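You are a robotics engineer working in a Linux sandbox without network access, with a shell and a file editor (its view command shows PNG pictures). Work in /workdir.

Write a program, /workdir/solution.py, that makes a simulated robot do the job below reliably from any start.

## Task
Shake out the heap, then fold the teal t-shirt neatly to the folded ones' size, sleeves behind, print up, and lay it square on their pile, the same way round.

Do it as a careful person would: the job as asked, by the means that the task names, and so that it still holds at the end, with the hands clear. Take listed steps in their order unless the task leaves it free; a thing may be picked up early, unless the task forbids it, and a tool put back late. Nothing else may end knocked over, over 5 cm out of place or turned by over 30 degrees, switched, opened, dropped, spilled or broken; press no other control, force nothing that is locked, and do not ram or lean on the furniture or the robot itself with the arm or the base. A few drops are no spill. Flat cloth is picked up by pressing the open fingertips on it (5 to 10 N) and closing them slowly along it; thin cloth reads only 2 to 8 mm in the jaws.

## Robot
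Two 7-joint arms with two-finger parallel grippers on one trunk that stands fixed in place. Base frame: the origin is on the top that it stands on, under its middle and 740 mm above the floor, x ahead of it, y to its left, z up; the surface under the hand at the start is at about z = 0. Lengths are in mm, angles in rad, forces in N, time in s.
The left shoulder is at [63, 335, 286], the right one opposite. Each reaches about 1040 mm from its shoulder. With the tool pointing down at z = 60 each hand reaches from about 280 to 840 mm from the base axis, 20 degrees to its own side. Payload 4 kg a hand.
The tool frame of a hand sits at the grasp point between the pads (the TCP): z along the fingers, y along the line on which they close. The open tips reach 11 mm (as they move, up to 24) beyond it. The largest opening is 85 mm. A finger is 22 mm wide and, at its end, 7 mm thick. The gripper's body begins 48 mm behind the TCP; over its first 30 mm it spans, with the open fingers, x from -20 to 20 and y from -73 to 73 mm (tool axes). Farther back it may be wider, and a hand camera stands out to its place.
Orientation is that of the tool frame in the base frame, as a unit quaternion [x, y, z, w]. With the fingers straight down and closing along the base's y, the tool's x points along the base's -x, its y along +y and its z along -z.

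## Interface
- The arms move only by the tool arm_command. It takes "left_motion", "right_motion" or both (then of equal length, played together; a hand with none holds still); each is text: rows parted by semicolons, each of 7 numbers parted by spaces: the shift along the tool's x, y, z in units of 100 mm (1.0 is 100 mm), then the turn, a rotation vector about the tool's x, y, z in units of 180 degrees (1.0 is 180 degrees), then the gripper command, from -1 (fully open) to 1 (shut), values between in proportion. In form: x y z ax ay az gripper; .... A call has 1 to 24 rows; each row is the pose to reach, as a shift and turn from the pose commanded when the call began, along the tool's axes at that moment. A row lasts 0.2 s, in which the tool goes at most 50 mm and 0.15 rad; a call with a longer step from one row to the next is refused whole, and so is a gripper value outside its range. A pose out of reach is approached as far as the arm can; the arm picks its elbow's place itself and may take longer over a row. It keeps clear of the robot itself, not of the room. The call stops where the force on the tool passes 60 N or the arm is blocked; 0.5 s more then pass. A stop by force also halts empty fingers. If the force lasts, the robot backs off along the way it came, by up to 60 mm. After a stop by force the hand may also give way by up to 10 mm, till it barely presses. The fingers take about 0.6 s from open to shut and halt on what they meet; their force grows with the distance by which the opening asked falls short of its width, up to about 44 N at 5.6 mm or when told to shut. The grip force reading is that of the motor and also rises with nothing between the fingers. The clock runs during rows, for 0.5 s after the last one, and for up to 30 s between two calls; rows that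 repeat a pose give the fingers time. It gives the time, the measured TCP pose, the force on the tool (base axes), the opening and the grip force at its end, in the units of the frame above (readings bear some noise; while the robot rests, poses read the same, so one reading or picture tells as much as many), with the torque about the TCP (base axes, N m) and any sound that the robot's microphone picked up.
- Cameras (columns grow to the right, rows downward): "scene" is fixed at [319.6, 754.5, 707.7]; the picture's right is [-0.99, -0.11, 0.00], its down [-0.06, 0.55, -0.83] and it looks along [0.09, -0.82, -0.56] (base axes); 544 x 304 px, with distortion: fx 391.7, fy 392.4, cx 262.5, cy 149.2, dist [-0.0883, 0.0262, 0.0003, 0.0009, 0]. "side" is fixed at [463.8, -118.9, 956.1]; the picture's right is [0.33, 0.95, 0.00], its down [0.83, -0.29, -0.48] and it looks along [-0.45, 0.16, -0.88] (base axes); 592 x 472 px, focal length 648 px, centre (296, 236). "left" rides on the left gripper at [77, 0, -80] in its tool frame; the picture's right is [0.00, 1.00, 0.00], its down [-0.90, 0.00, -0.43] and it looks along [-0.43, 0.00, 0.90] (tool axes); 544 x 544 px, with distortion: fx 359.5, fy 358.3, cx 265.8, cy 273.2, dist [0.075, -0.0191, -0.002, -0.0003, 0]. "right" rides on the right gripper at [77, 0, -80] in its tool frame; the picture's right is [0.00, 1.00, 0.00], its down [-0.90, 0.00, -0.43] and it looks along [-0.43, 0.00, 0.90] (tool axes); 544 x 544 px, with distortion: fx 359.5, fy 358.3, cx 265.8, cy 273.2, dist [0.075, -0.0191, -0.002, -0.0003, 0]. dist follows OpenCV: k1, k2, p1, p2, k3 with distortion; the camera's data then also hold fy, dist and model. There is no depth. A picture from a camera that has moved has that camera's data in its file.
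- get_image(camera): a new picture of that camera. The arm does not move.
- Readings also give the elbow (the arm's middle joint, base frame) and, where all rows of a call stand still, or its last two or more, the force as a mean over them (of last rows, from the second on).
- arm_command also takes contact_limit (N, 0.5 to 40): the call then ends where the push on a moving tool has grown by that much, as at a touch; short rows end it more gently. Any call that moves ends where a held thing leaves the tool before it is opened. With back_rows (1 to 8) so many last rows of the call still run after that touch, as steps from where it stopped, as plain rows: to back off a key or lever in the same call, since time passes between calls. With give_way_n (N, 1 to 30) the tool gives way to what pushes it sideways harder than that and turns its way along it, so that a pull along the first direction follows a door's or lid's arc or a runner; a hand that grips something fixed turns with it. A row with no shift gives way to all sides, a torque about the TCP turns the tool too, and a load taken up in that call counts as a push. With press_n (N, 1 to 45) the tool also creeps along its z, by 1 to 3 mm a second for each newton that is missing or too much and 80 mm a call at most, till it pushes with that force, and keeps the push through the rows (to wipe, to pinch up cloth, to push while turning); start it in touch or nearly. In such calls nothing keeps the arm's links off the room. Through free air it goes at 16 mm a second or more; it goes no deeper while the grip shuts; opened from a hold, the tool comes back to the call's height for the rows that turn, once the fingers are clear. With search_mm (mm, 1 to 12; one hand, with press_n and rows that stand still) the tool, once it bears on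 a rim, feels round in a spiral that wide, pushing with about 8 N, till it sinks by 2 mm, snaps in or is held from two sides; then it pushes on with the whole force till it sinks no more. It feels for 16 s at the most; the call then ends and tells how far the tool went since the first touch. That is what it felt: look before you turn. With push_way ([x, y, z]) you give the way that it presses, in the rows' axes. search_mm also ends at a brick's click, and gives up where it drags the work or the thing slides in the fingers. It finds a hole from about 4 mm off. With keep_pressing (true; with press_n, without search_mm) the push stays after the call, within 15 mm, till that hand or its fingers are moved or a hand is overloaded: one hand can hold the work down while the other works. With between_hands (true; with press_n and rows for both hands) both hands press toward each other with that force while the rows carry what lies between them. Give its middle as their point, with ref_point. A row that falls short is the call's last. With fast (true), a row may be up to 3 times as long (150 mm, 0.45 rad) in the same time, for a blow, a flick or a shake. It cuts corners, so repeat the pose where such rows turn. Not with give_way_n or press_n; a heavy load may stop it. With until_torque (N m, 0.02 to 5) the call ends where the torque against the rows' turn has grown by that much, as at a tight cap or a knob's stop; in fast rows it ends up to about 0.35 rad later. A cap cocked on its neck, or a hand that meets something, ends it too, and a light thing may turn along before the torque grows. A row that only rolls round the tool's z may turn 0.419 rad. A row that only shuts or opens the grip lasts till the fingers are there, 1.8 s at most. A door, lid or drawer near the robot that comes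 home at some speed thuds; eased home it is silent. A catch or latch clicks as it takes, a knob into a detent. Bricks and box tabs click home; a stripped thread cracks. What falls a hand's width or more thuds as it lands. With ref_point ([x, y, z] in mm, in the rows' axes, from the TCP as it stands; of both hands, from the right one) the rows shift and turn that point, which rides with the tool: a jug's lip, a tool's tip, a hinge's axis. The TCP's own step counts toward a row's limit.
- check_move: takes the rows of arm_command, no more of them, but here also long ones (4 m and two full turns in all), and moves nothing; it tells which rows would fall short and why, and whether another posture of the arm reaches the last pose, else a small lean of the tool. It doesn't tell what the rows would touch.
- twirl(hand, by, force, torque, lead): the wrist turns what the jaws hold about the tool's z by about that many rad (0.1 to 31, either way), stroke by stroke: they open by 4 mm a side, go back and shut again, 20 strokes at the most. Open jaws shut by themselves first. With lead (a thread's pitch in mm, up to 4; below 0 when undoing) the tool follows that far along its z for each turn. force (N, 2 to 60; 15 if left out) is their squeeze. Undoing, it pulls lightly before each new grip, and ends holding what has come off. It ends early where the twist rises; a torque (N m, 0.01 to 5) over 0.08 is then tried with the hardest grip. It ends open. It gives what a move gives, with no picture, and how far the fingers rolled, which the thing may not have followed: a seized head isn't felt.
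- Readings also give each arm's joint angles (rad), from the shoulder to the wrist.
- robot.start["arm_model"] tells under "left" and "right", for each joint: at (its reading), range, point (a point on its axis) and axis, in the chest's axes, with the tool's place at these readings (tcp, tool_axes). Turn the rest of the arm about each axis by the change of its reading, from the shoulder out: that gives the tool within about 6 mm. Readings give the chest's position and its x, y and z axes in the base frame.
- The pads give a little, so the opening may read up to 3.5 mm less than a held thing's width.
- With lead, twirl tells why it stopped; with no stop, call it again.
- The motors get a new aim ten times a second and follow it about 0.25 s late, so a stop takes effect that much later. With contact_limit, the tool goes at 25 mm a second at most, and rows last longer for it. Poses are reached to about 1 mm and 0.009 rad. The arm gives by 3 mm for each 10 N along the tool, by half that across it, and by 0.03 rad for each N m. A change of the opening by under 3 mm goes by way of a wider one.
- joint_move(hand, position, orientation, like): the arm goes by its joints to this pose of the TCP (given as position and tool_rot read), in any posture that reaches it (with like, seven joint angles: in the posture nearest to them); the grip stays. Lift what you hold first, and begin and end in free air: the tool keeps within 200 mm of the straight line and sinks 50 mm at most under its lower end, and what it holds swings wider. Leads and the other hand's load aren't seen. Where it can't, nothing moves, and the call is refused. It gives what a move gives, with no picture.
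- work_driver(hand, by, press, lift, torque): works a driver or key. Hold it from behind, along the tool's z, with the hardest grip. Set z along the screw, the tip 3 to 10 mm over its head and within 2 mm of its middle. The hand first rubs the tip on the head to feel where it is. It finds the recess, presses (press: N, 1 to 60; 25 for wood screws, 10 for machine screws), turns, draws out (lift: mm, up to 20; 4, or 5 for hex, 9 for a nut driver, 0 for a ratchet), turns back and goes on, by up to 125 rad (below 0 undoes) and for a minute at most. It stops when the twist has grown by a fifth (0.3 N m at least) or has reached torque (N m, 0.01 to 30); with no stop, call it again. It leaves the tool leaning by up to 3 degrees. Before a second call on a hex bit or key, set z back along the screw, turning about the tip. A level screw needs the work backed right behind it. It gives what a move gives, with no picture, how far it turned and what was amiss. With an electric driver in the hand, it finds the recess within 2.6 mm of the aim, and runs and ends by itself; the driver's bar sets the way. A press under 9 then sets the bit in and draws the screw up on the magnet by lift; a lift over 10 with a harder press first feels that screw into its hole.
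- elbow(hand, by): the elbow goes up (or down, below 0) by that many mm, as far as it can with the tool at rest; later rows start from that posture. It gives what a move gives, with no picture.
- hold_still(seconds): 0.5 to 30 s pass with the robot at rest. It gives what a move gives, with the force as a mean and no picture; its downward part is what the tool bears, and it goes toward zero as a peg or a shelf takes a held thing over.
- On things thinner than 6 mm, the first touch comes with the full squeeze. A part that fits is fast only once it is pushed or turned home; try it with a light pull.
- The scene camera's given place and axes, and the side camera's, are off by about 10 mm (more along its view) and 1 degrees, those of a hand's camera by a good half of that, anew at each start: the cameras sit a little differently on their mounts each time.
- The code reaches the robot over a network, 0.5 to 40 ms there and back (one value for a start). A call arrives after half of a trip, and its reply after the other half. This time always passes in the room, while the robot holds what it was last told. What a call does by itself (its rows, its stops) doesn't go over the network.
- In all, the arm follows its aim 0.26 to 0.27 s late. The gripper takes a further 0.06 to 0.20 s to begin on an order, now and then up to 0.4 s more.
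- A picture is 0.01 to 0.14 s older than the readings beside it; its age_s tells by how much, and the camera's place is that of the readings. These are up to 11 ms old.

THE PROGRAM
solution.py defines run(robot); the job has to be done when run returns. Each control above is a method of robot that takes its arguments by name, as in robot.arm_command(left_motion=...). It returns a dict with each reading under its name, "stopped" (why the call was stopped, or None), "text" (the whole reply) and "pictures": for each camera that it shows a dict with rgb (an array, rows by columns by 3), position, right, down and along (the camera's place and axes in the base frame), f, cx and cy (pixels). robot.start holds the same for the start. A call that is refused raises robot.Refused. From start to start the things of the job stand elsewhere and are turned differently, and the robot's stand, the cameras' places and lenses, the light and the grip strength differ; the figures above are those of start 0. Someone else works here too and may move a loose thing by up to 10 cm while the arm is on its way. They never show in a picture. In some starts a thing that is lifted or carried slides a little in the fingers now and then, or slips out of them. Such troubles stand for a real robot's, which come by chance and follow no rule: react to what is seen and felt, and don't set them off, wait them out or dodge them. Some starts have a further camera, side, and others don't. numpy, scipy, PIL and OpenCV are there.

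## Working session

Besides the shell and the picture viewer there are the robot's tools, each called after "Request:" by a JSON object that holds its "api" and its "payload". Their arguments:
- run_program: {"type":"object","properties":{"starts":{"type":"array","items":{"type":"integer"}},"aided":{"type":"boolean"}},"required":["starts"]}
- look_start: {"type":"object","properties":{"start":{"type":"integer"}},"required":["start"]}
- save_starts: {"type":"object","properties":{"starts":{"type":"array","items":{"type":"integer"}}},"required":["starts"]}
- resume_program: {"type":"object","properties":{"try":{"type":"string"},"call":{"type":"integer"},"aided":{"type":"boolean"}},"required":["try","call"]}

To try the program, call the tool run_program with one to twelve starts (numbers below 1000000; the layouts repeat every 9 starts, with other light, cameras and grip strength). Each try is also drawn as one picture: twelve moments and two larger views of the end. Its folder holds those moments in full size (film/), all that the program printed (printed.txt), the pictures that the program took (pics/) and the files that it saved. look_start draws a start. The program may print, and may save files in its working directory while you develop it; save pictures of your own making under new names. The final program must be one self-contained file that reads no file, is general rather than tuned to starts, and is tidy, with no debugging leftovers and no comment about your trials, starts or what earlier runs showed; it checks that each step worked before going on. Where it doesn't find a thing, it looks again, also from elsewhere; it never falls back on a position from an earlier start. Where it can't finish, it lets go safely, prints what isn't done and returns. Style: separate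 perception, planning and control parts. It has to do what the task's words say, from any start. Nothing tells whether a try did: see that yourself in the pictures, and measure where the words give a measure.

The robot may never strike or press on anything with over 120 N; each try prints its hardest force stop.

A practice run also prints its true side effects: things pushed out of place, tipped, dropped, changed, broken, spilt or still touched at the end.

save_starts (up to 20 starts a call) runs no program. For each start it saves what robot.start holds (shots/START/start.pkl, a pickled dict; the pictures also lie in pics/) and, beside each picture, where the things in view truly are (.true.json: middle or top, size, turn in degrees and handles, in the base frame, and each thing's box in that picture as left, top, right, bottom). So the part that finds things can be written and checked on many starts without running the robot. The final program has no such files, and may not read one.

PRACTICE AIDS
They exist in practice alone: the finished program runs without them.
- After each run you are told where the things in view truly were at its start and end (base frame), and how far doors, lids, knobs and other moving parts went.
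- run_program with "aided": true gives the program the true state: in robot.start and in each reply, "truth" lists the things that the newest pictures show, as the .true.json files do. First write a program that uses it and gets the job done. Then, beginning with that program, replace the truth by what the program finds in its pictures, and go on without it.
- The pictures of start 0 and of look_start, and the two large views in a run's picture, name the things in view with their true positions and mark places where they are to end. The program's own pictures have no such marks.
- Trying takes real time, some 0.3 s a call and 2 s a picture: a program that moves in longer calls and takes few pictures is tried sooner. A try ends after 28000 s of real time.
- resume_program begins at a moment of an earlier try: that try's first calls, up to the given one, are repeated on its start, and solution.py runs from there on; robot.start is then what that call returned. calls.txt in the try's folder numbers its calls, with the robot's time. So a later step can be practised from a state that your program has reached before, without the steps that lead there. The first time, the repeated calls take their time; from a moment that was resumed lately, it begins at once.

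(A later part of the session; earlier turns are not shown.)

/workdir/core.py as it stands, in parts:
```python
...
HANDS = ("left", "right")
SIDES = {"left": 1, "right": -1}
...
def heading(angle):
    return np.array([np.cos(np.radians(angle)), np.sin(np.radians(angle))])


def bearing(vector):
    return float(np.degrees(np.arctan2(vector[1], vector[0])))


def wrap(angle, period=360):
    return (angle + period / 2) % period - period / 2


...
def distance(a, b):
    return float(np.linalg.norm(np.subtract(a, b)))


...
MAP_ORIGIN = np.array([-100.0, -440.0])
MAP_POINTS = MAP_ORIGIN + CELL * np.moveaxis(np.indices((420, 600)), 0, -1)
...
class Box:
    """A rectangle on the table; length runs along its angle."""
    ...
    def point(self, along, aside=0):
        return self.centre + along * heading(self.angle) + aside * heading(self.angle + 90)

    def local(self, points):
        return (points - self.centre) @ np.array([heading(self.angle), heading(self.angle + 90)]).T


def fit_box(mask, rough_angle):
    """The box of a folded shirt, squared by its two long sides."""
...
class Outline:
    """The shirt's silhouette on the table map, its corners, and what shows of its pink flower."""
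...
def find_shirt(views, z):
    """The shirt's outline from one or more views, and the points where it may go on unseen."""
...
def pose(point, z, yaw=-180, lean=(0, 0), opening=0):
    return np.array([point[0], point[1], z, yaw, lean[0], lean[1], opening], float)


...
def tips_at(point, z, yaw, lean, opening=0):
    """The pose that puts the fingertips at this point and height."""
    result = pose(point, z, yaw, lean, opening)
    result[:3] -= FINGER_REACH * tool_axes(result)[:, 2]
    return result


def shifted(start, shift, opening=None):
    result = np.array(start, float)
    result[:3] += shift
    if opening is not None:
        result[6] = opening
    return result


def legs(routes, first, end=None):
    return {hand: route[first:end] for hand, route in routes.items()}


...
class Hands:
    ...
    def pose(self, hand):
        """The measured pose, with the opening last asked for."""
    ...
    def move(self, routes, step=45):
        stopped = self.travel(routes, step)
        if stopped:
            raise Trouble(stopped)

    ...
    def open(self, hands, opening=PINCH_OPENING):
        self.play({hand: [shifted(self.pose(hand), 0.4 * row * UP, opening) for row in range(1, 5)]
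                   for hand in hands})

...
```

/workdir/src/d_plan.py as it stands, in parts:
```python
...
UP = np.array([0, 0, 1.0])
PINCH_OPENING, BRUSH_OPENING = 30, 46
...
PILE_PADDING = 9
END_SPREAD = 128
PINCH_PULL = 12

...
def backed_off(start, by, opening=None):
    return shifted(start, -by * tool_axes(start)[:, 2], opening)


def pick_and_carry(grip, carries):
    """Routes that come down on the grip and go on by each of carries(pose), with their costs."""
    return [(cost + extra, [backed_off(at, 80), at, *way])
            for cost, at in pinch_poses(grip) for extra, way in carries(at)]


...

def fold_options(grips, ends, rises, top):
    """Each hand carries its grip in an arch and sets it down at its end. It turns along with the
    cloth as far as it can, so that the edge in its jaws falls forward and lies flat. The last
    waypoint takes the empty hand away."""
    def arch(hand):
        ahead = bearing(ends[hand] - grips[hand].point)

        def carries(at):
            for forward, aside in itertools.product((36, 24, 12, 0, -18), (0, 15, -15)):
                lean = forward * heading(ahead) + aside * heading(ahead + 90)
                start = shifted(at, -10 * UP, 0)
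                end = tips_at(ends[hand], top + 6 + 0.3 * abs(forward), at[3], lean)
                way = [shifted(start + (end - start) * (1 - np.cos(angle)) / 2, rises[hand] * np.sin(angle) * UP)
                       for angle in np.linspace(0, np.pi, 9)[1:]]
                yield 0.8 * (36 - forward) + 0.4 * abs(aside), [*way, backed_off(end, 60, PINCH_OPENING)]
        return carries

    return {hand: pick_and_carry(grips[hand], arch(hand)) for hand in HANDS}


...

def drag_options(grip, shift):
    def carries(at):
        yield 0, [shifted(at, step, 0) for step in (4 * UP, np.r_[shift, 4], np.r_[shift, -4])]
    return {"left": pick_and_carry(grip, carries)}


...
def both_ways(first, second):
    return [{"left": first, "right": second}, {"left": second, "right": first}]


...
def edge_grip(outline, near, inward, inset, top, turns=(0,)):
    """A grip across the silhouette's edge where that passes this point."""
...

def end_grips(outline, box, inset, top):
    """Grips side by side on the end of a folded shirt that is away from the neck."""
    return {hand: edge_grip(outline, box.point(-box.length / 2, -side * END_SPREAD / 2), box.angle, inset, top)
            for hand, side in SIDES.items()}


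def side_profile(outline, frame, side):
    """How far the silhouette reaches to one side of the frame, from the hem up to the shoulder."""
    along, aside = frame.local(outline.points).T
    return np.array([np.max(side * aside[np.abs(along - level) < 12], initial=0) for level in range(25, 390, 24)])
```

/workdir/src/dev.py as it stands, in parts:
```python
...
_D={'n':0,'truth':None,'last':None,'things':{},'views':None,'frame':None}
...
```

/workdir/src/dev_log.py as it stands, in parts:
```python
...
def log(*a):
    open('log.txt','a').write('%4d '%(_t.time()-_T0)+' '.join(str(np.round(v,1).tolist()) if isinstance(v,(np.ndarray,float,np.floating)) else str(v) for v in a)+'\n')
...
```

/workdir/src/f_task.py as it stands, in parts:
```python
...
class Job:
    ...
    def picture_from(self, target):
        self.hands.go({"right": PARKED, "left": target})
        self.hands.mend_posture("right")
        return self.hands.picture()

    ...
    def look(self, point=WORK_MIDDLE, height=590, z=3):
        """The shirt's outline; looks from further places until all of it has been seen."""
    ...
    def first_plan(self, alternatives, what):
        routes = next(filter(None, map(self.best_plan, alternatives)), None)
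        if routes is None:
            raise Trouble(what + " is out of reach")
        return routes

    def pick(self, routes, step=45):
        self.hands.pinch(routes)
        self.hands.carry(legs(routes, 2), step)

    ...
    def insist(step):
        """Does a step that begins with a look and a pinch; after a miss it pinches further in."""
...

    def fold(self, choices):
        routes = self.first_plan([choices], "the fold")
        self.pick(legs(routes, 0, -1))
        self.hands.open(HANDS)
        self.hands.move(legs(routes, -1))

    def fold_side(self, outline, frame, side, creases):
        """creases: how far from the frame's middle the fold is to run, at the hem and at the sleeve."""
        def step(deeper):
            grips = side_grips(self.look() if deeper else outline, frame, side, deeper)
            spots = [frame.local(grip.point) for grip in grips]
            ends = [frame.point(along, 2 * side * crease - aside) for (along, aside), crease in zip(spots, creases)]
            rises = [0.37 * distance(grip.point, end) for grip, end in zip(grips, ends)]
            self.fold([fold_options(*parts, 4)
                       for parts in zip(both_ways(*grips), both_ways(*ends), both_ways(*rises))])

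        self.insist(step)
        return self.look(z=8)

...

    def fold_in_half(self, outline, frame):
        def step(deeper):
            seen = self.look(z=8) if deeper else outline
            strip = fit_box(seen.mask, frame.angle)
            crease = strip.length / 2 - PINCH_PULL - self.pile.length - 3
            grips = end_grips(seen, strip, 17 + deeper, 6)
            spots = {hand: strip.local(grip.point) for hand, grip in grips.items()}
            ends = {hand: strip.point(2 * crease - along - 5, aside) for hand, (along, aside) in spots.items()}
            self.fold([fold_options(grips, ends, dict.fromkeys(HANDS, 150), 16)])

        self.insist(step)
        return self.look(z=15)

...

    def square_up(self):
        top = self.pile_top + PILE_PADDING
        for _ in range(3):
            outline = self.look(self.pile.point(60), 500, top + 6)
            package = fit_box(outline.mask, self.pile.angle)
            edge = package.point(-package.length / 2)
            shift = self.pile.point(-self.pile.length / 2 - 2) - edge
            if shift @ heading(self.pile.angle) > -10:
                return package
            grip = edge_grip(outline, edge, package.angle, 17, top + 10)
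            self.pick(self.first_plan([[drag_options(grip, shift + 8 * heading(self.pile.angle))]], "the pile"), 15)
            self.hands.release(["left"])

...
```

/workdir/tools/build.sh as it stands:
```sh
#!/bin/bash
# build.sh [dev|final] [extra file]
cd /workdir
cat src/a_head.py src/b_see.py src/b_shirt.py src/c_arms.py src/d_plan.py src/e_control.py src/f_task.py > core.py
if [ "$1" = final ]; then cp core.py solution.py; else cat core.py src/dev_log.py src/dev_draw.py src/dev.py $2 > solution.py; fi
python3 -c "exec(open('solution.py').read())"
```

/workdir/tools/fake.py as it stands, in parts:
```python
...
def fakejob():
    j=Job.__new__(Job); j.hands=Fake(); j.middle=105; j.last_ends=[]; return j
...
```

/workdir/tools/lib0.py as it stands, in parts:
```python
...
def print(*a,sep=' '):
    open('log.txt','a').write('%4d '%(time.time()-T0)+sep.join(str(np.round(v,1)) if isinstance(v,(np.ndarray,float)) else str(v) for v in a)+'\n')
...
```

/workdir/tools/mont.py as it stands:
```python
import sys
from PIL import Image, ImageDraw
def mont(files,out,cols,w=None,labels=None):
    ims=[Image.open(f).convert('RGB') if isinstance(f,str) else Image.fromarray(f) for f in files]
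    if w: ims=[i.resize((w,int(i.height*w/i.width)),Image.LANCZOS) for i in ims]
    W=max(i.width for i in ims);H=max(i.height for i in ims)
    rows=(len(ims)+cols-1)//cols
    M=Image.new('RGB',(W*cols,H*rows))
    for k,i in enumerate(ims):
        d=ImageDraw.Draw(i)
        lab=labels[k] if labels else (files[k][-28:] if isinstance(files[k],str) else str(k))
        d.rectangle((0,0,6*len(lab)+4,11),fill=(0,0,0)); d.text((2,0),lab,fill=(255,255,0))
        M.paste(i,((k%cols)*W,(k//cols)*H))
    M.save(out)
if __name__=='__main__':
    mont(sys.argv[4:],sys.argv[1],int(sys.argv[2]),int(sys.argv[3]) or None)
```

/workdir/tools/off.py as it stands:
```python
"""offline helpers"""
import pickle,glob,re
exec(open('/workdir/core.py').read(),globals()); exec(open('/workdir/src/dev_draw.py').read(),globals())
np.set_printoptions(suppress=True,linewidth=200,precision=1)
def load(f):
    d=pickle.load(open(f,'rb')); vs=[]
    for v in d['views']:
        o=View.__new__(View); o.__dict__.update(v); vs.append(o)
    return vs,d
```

View /workdir/view/a.png

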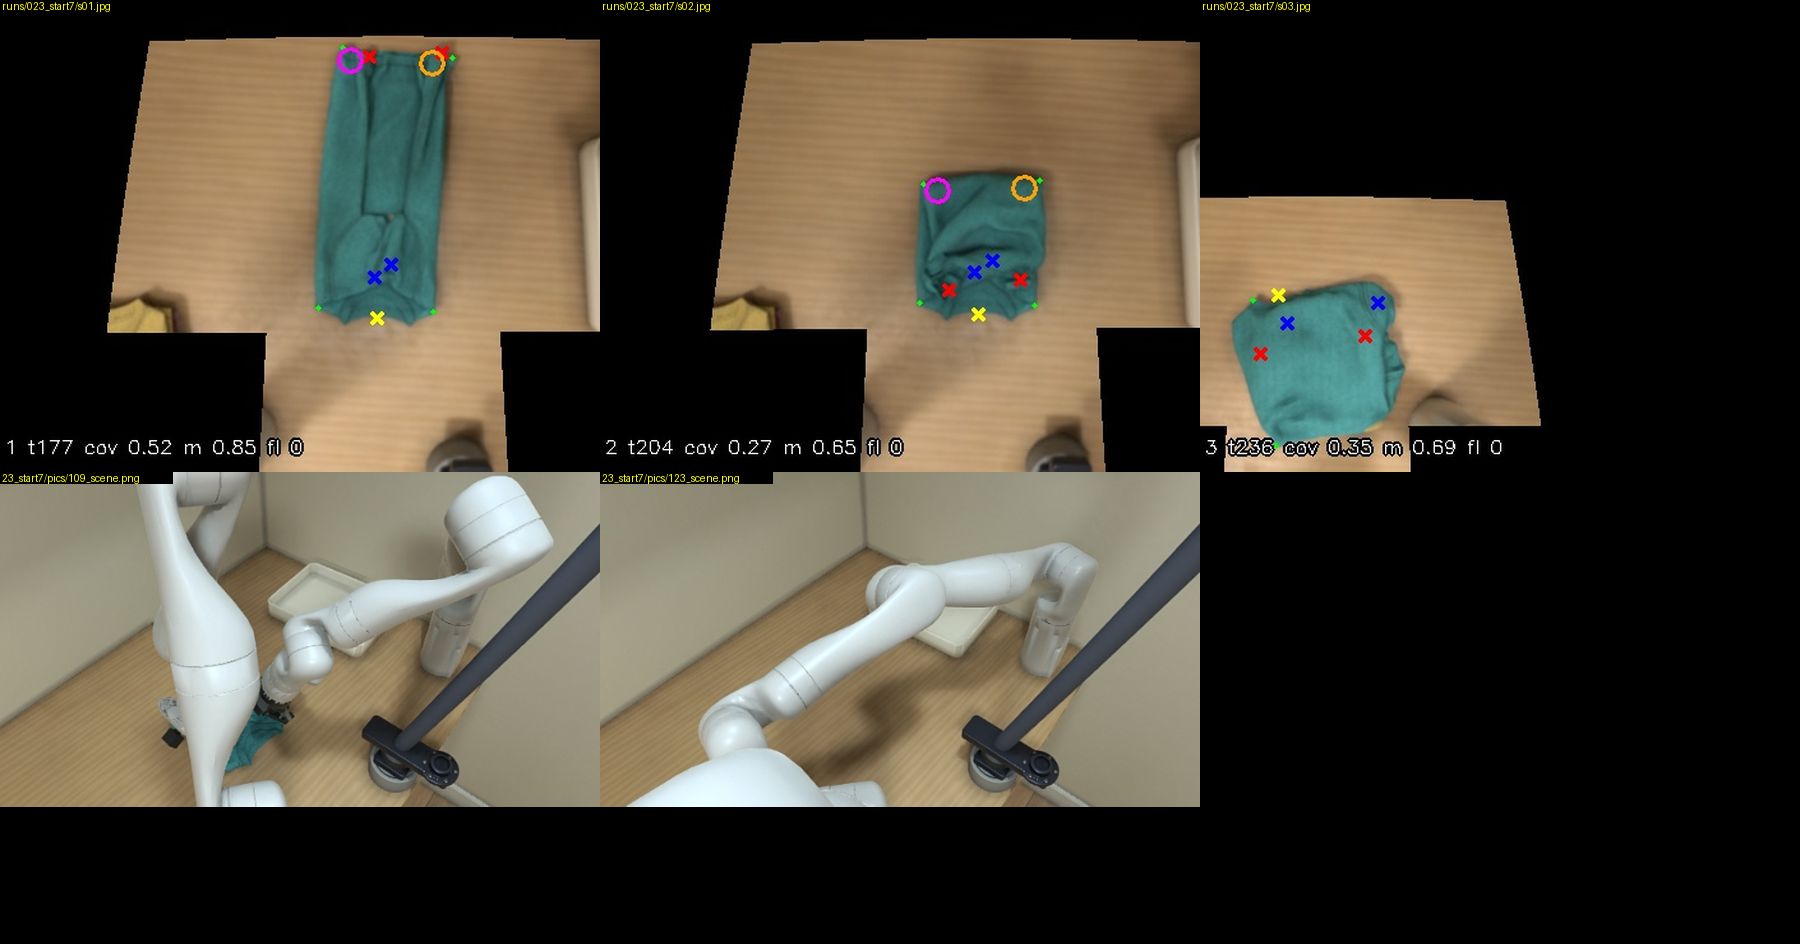

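View /workdir/runs/023_start7/film.png

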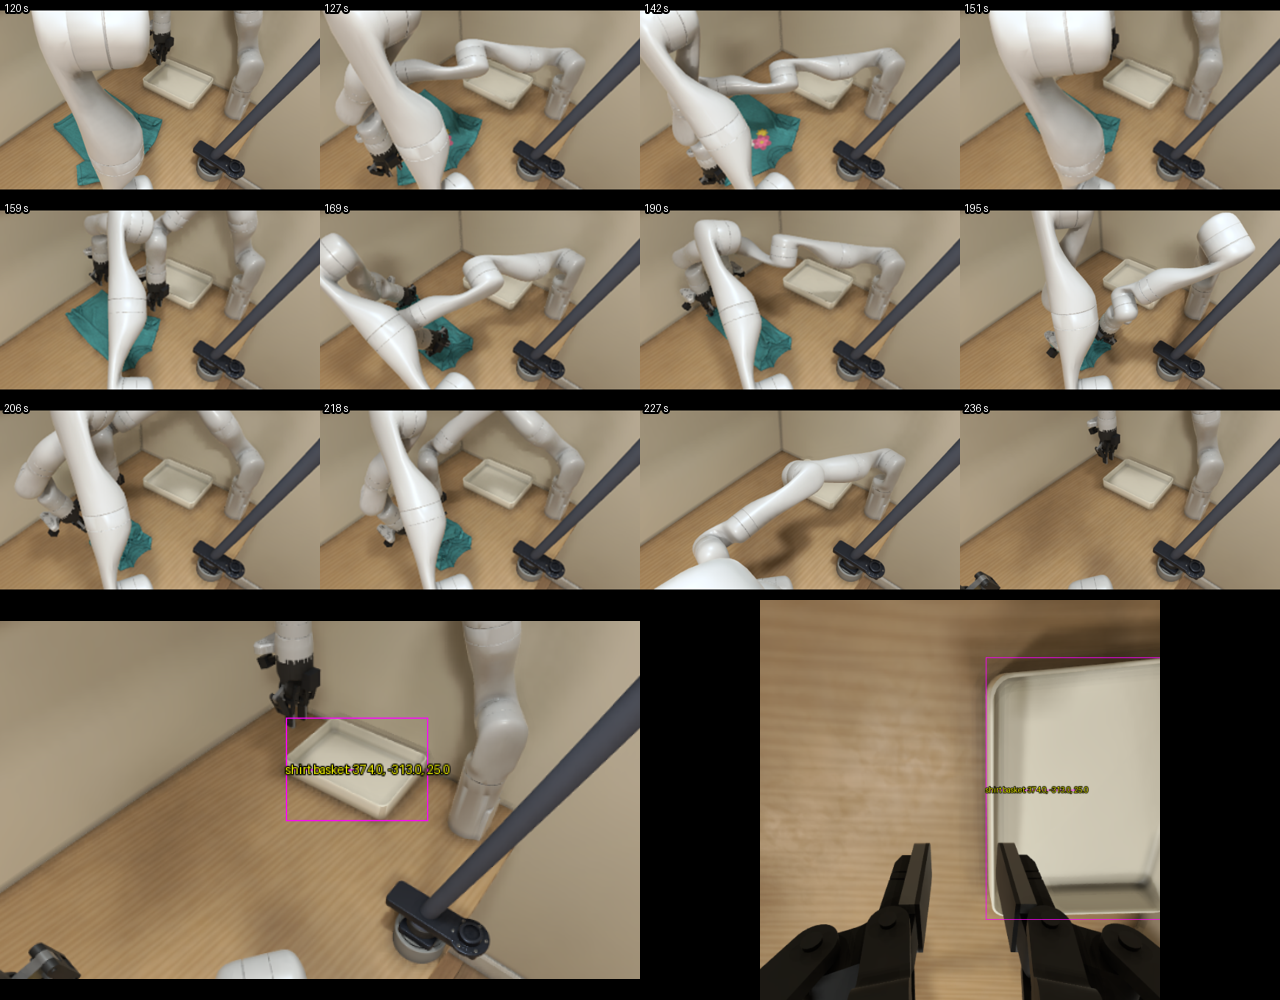

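```bash
cd /workdir
grep -n "" runs/023_start7/calls.txt | sed -n '72,80p'
python3 - <<'E'
p='src/d_plan.py'; s=open(p).read()
a=s.index('def fold_options'); b=s.index('def drag_options')
s=s[:a]+'''def fold_options(grips, ends, rises, top, draw=0):
    """Each hand draws its grip back, carries it in an arch and sets it down at its end. It turns
    along with the cloth as far as it can, so that the edge in its jaws falls forward and lies
    flat. The last waypoint takes the empty hand away."""
    def arch(hand):
        ahead = bearing(ends[hand] - grips[hand].point)
        back = -draw * heading(ahead)

        def carries(at):
            for forward, aside in itertools.product((36, 24, 12, 0, -18), (0, 15, -15)):
                lean = forward * heading(ahead) + aside * heading(ahead + 90)
                start = shifted(at, np.r_[back, 0.2 * draw - 10])
                end = tips_at(ends[hand] + back, top + 6 + 0.3 * abs(forward), at[3], lean)
                way = [shifted(start + (end - start) * (1 - np.cos(angle)) / 2, rises[hand] * np.sin(angle) * UP)
                       for angle in np.linspace(0, np.pi, 9)[not draw:]]
                yield 0.8 * (36 - forward) + 0.4 * abs(aside), [*way, backed_off(end, 60, PINCH_OPENING)]
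        return carries

    return {hand: pick_and_carry(grips[hand], arch(hand)) for hand in HANDS}


def tow_options(grips, package, pile, top, run_up):
    """Both hands tow the folded shirt by its folded edge round to the pile's neck end and straight
    onto the pile. Its far end trails, which keeps the folds shut. The last waypoint takes the
    empty hands away."""
    start = (grips["left"].point + grips["right"].point) / 2
    spread = distance(grips["left"].point, grips["right"].point)
    home = TOW_INSET - pile.length / 2
    entry = pile.point(run_up, -50)
    course = ((start + 10 * heading(package.angle + 150), 55, package.angle - 5),
              (start + 0.3 * (entry - start), 85, package.angle - 45),
              (start + 0.7 * (entry - start), 90, package.angle - 60),
              (entry, top + 70, pile.angle - 55),
              (pile.point(run_up - 30, 15), top + 80, pile.angle - 20),
              (pile.point(run_up - 110, 5), top + 70, pile.angle),
              (pile.point(home + 50), top + 40, pile.angle),
              (pile.point(home), top + 16, pile.angle))

    def tow(side, far_leans, last_leans):
        def carries(at):
            for far, last in itertools.product(far_leans, last_leans) if abs(at[3] + 90) < 60 else ():
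                leans = [np.array([a, b, 1 - a - b]) @ [at[4:6], far, last] for a, b in (
                    (1, 0), (0.65, 0.35), (0.2, 0.8), (0, 1), (0, 1), (0, 0.8), (0, 0.2), (0, 0))]
                way = [tips_at(middle + side * spread / 2 * heading(angle + 90), z,
                               at[3] + wrap(angle - package.angle), lean)
                       for (middle, z, angle), lean in zip(course, leans)]
                yield 0.3 * np.linalg.norm([far, last], axis=1).sum(), [*way, backed_off(way[-1], 60, PINCH_OPENING)]
        return carries

    left = tow(1, [(0, 0), (15, 0), (10, 15)], [size * heading(pile.angle + 90) for size in (0, 12, 24)])
    right = tow(-1, [size * heading(way) for size in (42, 50, 58) for way in (-105, -85)],
                [size * heading(way) for size in (25, 35) for way in (-70, -50, -30)])
    return {"left": pick_and_carry(grips["left"], left), "right": pick_and_carry(grips["right"], right)}


'''+s[b:]
a=s.index('def end_grips'); b=s.index('def side_profile')
s=s[:a]+'''def end_grips(outline, box, end, spread, inset, top):
    """Grips side by side on the box's end that is near the robot: its front (1) or back (-1)."""
    inward = box.angle + 90 + 90 * end
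    return {hand: edge_grip(outline, box.point(end * (box.length / 2 - 10), -end * side * spread / 2),
                            inward, inset, top) for hand, side in SIDES.items()}


'''+s[b:]
s=s.replace("END_SPREAD = 128\n","TOW_INSET = 30\n")
open(p,'w').write(s)
p='src/f_task.py'; s=open(p).read()
a=s.index('    def fold(self'); b=s.index('    def fold_side(')
s=s[:a]+'''    def transfer(self, routes, step=45):
        """Pinches, carries, lets go at the last waypoint but one and leaves."""
        self.pick(legs(routes, 0, -1), step)
        self.hands.open(routes)
        self.hands.move(legs(routes, -1))

'''+s[b:]
s=s.replace('''            self.fold([fold_options(*parts, 4)
                       for parts in zip(both_ways(*grips), both_ways(*ends), both_ways(*rises))])
''','''            ways = zip(both_ways(*grips), both_ways(*ends), both_ways(*rises))
            self.transfer(self.first_plan([[fold_options(*way, 4) for way in ways]], "the side edge"))
''')
a=s.index('    def fold_in_half'); b=s.index('    def square_up')
s=s[:a]+'''    RISE = 110

    def fold_in_half(self, outline, frame):
        def step(deeper):
            seen = self.look(z=8) if deeper else outline
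            strip = fit_box(seen.mask, frame.angle)
            grips = end_grips(seen, strip, 1, strip.width - 40, 19 + deeper, 6)
            spots = {hand: strip.local(grip.point) for hand, grip in grips.items()}
            ends = {hand: strip.point(strip.length - along - 2 * self.pile.length + 5, aside)
                    for hand, (along, aside) in spots.items()}
            rises = dict.fromkeys(HANDS, self.RISE)
            self.transfer(self.first_plan(([fold_options(grips, ends, rises, 16, draw)] for draw in (70, 40, 10)),
                                          "the shoulder edge"))

        self.insist(step)
        return self.look(z=15)

    def stack(self, outline, frame):
        def step(deeper):
            seen = self.look(z=15) if deeper else outline
            package = fit_box(seen.mask, wrap(frame.angle + 180))
            grips = end_grips(seen, package, -1, 128, 17 + deeper, 14)
            top = self.pile_top + PILE_PADDING
            self.transfer(self.first_plan(([tow_options(grips, package, self.pile, top, run_up)]
                                           for run_up in (220, 190, 160, 130)), "the pile"), 25)

        self.insist(step)

'''+s[b:]
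open(p,'w').write(s)
E
tools/build.sh dev; cat > /tmp/t4.py <<'E'
exec(open('/workdir/tools/off.py').read()); exec(open('/workdir/tools/fake.py').read())
vs,d=load('/workdir/runs/023_start7/s01.pkl'); o,_=find_shirt(vs,8); f=Box(**d['frame'])
j=fakejob(); j.pile=Box(**d['pile']); j.pile_top=33; j.look=lambda **k:o
def tr(r,*a):
    for h,v in r.items(): print(h,v[1:,:6].round().astype(int).tolist())
j.transfer=tr
t=time.process_time(); j.fold_in_half(o,f); print(time.process_time()-t)
m=cv2.fillPoly(np.zeros(MAP_POINTS.shape[:2],np.uint8),[np.int32((np.array([[390,30],[390,215],[612,215],[612,30]])-MAP_ORIGIN)[:,::-1]/2)],1)>0
o=Outline(m,m&False)
for pile in (j.pile,Box(np.array([117,530.]),7,218,178),Box(np.array([203,541.]),27,218,178)):
    j.pile=pile; t=time.process_time()
    try: j.stack(o,f)
    except Trouble as e: print(e)
    print(time.process_time()-t)
E
python3 /tmp/t4.py
```

```text
72:72 171.7 s arm_command
73:73 172.6 s arm_command
74:74 174.5 s arm_command
75:75 176.8 s arm_command
76:76 176.9 s get_image
77:77 180.0 s arm_command
78:78 181.1 s arm_command
79:79 190.3 s arm_command
80:80 195.1 s arm_command
left [[272, 202, 39, -274, -1, -18], [202, 207, 43, -274, -1, -18], [216, 207, 85, -274, -1, -17], [257, 205, 121, -274, -1, -13], [318, 202, 145, -274, -1, -8], [390, 199, 154, -274, 0, -1], [462, 197, 146, -274, 0, 5], [523, 194, 123, -274, 1, 10], [564, 192, 87, -274, 1, 14], [578, 192, 45, -274, 1, 15], [579, 207, 103, -274, 1, 15]]
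right [[260, 51, 38, -274, -2, -26], [190, 57, 42, -274, -2, -26], [205, 56, 84, -274, -2, -25], [245, 54, 120, -274, -2, -22], [306, 51, 145, -274, -1, -18], [378, 48, 154, -274, -1, -13], [450, 44, 146, -274, -1, -8], [511, 41, 123, -274, 0, -4], [552, 39, 88, -274, 0, -1], [566, 38, 46, -274, 0, 0], [566, 38, 106, -274, 0, 0]]
0.9826739870000001
left [[407, 190, 48, -90, 0, 10], [404, 195, 79, -95, 0, 10], [445, 285, 109, -135, 0, 6], [446, 424, 114, -150, 0, 2], [431, 550, 136, -137, 0, 0], [358, 629, 146, -102, 0, 0], [258, 608, 136, -82, 0, 0], [121, 583, 106, -82, 0, 0], [72, 576, 82, -82, 0, 0], [72, 576, 142, -82, 0, 0]]
right [[407, 54, 48, -90, 0, -10], [393, 59, 79, -95, 0, -10], [355, 183, 107, -135, 1, -21], [337, 345, 110, -150, 3, -35], [339, 447, 130, -137, 4, -42], [334, 488, 140, -102, 4, -42], [279, 468, 131, -82, 7, -36], [147, 449, 104, -82, 18, -18], [99, 444, 80, -82, 22, -12], [121, 432, 134, -82, 22, -12]]
1.5542157080000003
left [[407, 190, 48, -90, 0, 10], [404, 195, 79, -95, 0, 10], [433, 286, 109, -135, 0, 6], [417, 424, 114, -150, 0, 2], [389, 550, 136, -138, 0, 0], [318, 630, 146, -103, 0, 0], [218, 612, 136, -83, 0, 0], [80, 590, 106, -83, 0, 0], [31, 584, 82, -83, 0, 0], [31, 584, 142, -83, 0, 0]]
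right [[407, 58, 48, -90, 0, 0], [393, 63, 79, -95, 0, 0], [341, 186, 108, -135, -4, -14], [302, 347, 110, -150, -9, -32], [290, 449, 130, -138, -11, -41], [285, 490, 140, -103, -11, -41], [232, 471, 132, -83, -4, -35], [102, 456, 104, -83, 15, -18], [55, 452, 80, -83, 22, -12], [77, 439, 134, -83, 22, -12]]
5.133181302000001
left [[407, 193, 47, -90, 0, 18], [404, 198, 78, -95, 0, 18], [457, 314, 109, -135, 0, 12], [473, 488, 114, -150, 0, 4], [452, 653, 136, -118, 0, 0], [358, 704, 146, -83, 0, 0], [270, 652, 136, -63, 0, 0], [148, 585, 106, -63, 0, 0], [104, 562, 82, -63, 0, 0], [104, 562, 142, -63, 0, 0]]
right [[407, 58, 48, -90, 0, 0], [393, 63, 79, -95, 0, 0], [364, 212, 108, -135, -5, -17], [358, 407, 108, -150, -10, -39], [387, 522, 127, -118, -13, -48], [369, 559, 137, -83, -13, -48], [325, 522, 129, -63, -9, -43], [208, 459, 103, -63, 4, -28], [165, 439, 80, -63, 9, -23], [174, 415, 134, -63, 9, -23]]
0.5433330689999991
```

```bash
cd /workdir && cat > exp/fold5.py <<'E'
def exp(job,robot,var):
    H=job.hands
    frame=_D['frame']=Box(np.array([653.4,106.3]),175.8,0,312)
    o=job.look(z=8)
    job.stack(job.fold_in_half(o,frame),frame)
    job.look(job.pile.point(60), 500, 50)
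E
python3 tools/res.py exp/fold5.py 023_start7:76
```

```text
[(176.9, '0')]
```

Request:
{"api": "resume_program", "payload": {"try": "023_start7", "call": 76, "aided": true}}

```text
start 7: the program ran to its end; ended at 196 s after 6 calls; force stops 0; side effects: shirt is still touched; picture: runs/024_start7/film.png
truly, at the start (base frame, mm): teal t-shirt middle [186.0, 28.0, 32.0], its own corners (two of the hem, then the upper outer ends) [[190.0, -51.0, 1.0], [181.0, 21.0, 1.0], [284.0, 77.0, 1.0], [109.0, -27.0, 1.0]], the middle of its top edge [208.0, 112.0, 5.0], 20% lying open; shirt basket middle [374.0, -313.0, 25.0], turned -177.0 degrees; folded yellow t-shirt middle [159.0, 522.0, 31.0], turned -83.0 degrees
truly, at the end (base frame, mm): teal t-shirt middle [390.0, 122.0, 8.0], its own corners (two of the hem, then the upper outer ends) [[616.0, 45.0, 20.0], [609.0, 139.0, 19.0], [280.0, 110.0, 12.0], [264.0, 139.0, 13.0]], the middle of its top edge [197.0, 134.0, 2.0], 55% lying open; shirt basket middle [374.0, -313.0, 25.0], turned -177.0 degrees
```

```bash
cd /workdir; cut -c1-230 runs/024_start7/log.txt; python3 tools/mont.py view/a.png 3 600 runs/024_start7/s*.jpg $(ls runs/024_start7/pics/*left*.png | tail -2)
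```

```text
  21 RESUME 176.9 0
  25 LOOK 1 t178 cov 0.52 m 0.86 fl 0 v 1 top 38.0
  25    profile [85, 88, 89, 91, 92, 93, 95, 95, 95, 95, 93, 94, 93, 93, 92, 91] [94, 89, 91, 93, 93, 94, 94, 95, 94, 95, 94, 94, 94, 94, 96, 97]
  25   box [450.0, 121.2] 175.7 422.8 186.6
 140  pinch 9s ('l', [273, 202, 30, -94, -2, -18], 2.8, 7.0) ('r', [261, 60, 29, -274, -1, -19], 1.7, 5.6)
 179 TROUBLE the cloth slipped out of the jaws
 179 TROUBLE the cloth slipped out of the jaws
 179 END 195.9 {'name': 'teal t-shirt', 'centre': [433.0, 119.0, 8.0], 'corners': [[248.0, 42.0, 13.0], [644.0, 5.0, 13.0], [668.0, 182.0, 3.0], [255.0, 224.0, 8.0]], 'top_z': 38.0, 'own_corners': [[657.0, 26.0, 32.0], [650.0, 139
```

View /workdir/view/a.png

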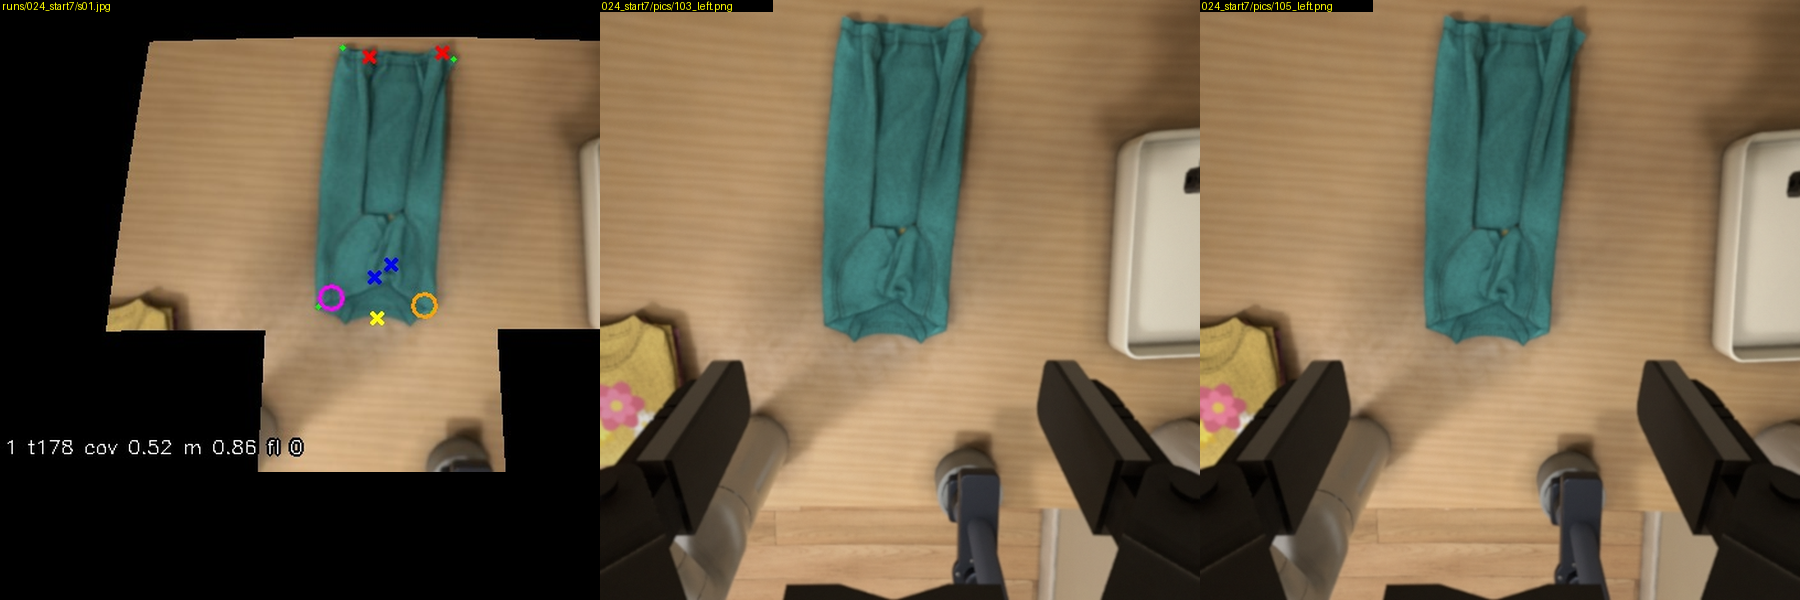

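```bash
cd /workdir && sed -i 's/start = shifted(at, np.r_\[back, 0.2 \* draw - 10\])/start = shifted(at, np.r_[back, 0.2 * draw - 10], 0)/' src/d_plan.py && python3 tools/res.py exp/fold5.py 023_start7:76
```

```text
[(176.9, '0')]
```

Request:
{"api": "resume_program", "payload": {"try": "023_start7", "call": 76, "aided": true}}

```text
start 7: the program ran to its end; ended at 242 s after 20 calls; force stops 0; side effects: none; picture: runs/025_start7/film.png
truly, at the start (base frame, mm): teal t-shirt middle [186.0, 28.0, 32.0], its own corners (two of the hem, then the upper outer ends) [[190.0, -51.0, 1.0], [181.0, 21.0, 1.0], [284.0, 77.0, 1.0], [109.0, -27.0, 1.0]], the middle of its top edge [208.0, 112.0, 5.0], 20% lying open; shirt basket middle [374.0, -313.0, 25.0], turned -177.0 degrees; folded yellow t-shirt middle [159.0, 522.0, 31.0], turned -83.0 degrees
truly, at the end (base frame, mm): teal t-shirt middle [167.0, 529.0, 53.0], its own corners (two of the hem, then the upper outer ends) [[287.0, 484.0, 56.0], [249.0, 581.0, 55.0], [221.0, 519.0, 47.0], [159.0, 519.0, 46.0]], the middle of its top edge [264.0, 541.0, 51.0], 30% lying open; folded yellow t-shirt middle [159.0, 522.0, 31.0], turned -83.0 degrees; folded pink t-shirt middle [160.0, 530.0, 10.0], turned -86.0 degrees
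```

```bash
cd /workdir; cut -c1-230 runs/025_start7/log.txt; python3 tools/mont.py view/a.png 2 700 $(ls runs/025_start7/s*.jpg | tail -2) $(ls runs/025_start7/pics/*left*.png | tail -2)
```

```text
  24 RESUME 176.9 0
  28 LOOK 1 t178 cov 0.52 m 0.86 fl 0 v 1 top 38.0
  28    profile [85, 88, 89, 91, 92, 93, 95, 95, 95, 95, 93, 94, 93, 93, 92, 91] [94, 89, 91, 93, 93, 94, 94, 95, 94, 95, 94, 94, 94, 94, 96, 97]
  28   box [450.1, 121.1] 175.7 422.9 186.9
 213  pinch 13s ('l', [273, 203, 30, -94, -2, -18], 6.4, 6.5) ('r', [261, 60, 29, -274, -2, -18], 1.7, 5.8)
 265   open ('l', [578, 187, 44, -94, 0, 0], 2.5) ('r', [573, 38, 45, -274, 12, -1], 1.7)
 289   posture right [202.1, -320.2, 681.1] [169.1, -250.6, 682.6] 
 292 LOOK 2 t207 cov 0.28 m 0.62 fl 0 v 1 top 38.0
 292   box [505.7, 113.3] -5.6 221.7 194.7
 436  pinch 13s ('l', [424, 185, 33, -96, 1, 18], 7.5, 5.1) ('r', [408, 60, 33, -96, -1, 0], 7.9, 5.9)
 528   open ('l', [72, 576, 83, -82, 0, 0], 4.8) ('r', [100, 443, 82, -82, 22, -13], 3.3)
 551   play ['fast'] the right hand fell short | right hand out of reach, approached as far as the arm can: row 1 (row 1: the arm would meet the robot's body; short by 51.0 mm and 0.122 rad)
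 551 TROUBLE the right hand fell short
 551 TROUBLE the right hand fell short
 551 END 242.2 {'name': 'teal t-shirt', 'centre': [497.0, 113.0, 14.0], 'corners': [[392.0, 28.0, 26.0], [578.0, 5.0, 2.0], [618.0, 197.0, 23.0], [417.0, 220.0, 15.0]], 'top_z': 38.0, 'own_corners': [[583.0, 40.0, 16.0], [579.0, 1
```

View /workdir/view/a.png

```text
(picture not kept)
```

```bash
cd /workdir
tail -6 runs/025_start7/calls.txt; cat > exp/look1.py <<'E'
def exp(job,robot,var):
    H=job.hands
    H.move({'right':[tips_at(job.pile.point(110,-64),190,-82,(7,-36),30)],'left':[tips_at(job.pile.point(0,90),250,-82,(0,10),30)]})
    o=job.look(job.pile.point(60), 500, 55); fit_box(o.mask,job.pile.angle)
    job.picture_from(pose((430,470),200,-180,(35,0),85))
    job.picture_from(pose((330,640),330,-100,(10,15),85))
    log(job.pile)
E
python3 tools/res.py exp/look1.py 025_start7:95
```

```text
91 231.5 s arm_command
92 237.0 s arm_command
93 238.1 s arm_command
94 239.8 s arm_command
95 240.8 s arm_command
96 242.2 s arm_command
[(240.8, '0')]
```

Request:
{"api": "resume_program", "payload": {"try": "025_start7", "call": 95, "aided": true}}

```text
start 7: the program ran to its end; ended at 251 s after 7 calls; force stops 0; side effects: none; picture: runs/026_start7/film.png
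truly, at the start (base frame, mm): teal t-shirt middle [186.0, 28.0, 32.0], its own corners (two of the hem, then the upper outer ends) [[190.0, -51.0, 1.0], [181.0, 21.0, 1.0], [284.0, 77.0, 1.0], [109.0, -27.0, 1.0]], the middle of its top edge [208.0, 112.0, 5.0], 20% lying open; shirt basket middle [374.0, -313.0, 25.0], turned -177.0 degrees; folded yellow t-shirt middle [159.0, 522.0, 31.0], turned -83.0 degrees
truly, at the end (base frame, mm): teal t-shirt middle [167.0, 529.0, 53.0], its own corners (two of the hem, then the upper outer ends) [[287.0, 484.0, 56.0], [249.0, 581.0, 55.0], [221.0, 519.0, 47.0], [159.0, 519.0, 46.0]], the middle of its top edge [264.0, 541.0, 51.0], 30% lying open; shirt basket middle [374.0, -313.0, 25.0], turned -177.0 degrees; folded yellow t-shirt middle [159.0, 522.0, 31.0], turned -83.0 degrees; folded pink t-shirt middle [160.0, 530.0, 10.0], turned -86.0 degrees
```

```bash
cd /workdir; cut -c1-430 runs/026_start7/log.txt; python3 tools/mont.py view/a.png 3 600 $(ls runs/026_start7/pics/*left*.png | tail -3)
```

```text
 467 RESUME 240.8 0
 474 LOOK 1 t246 cov 0.28 m 0.66 fl 0 v 1 top 80.0
 474   box [171.0, 530.3] 10.1 212.2 205.3
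 483 Box(centre=array([159.27291044, 524.19520287]), angle=8.286895694130118, length=218.46567940479457, width=176.78538399726048)
 483 END 250.9 {'name': 'teal t-shirt', 'centre': [167.0, 529.0, 53.0], 'corners': [[57.0, 612.0, 56.0], [91.0, 417.0, 53.0], [289.0, 450.0, 28.0], [241.0, 647.0, 69.0]], 'top_z': 80.0, 'own_corners': [[287.0, 484.0, 56.0], [249.0, 581.0, 55.0], [221.0, 519.0, 47.0], [159.0, 519.0, 46.0]], 'lies_open': 0.3, 'neck': [264.0, 541.0, 51.0]}
```

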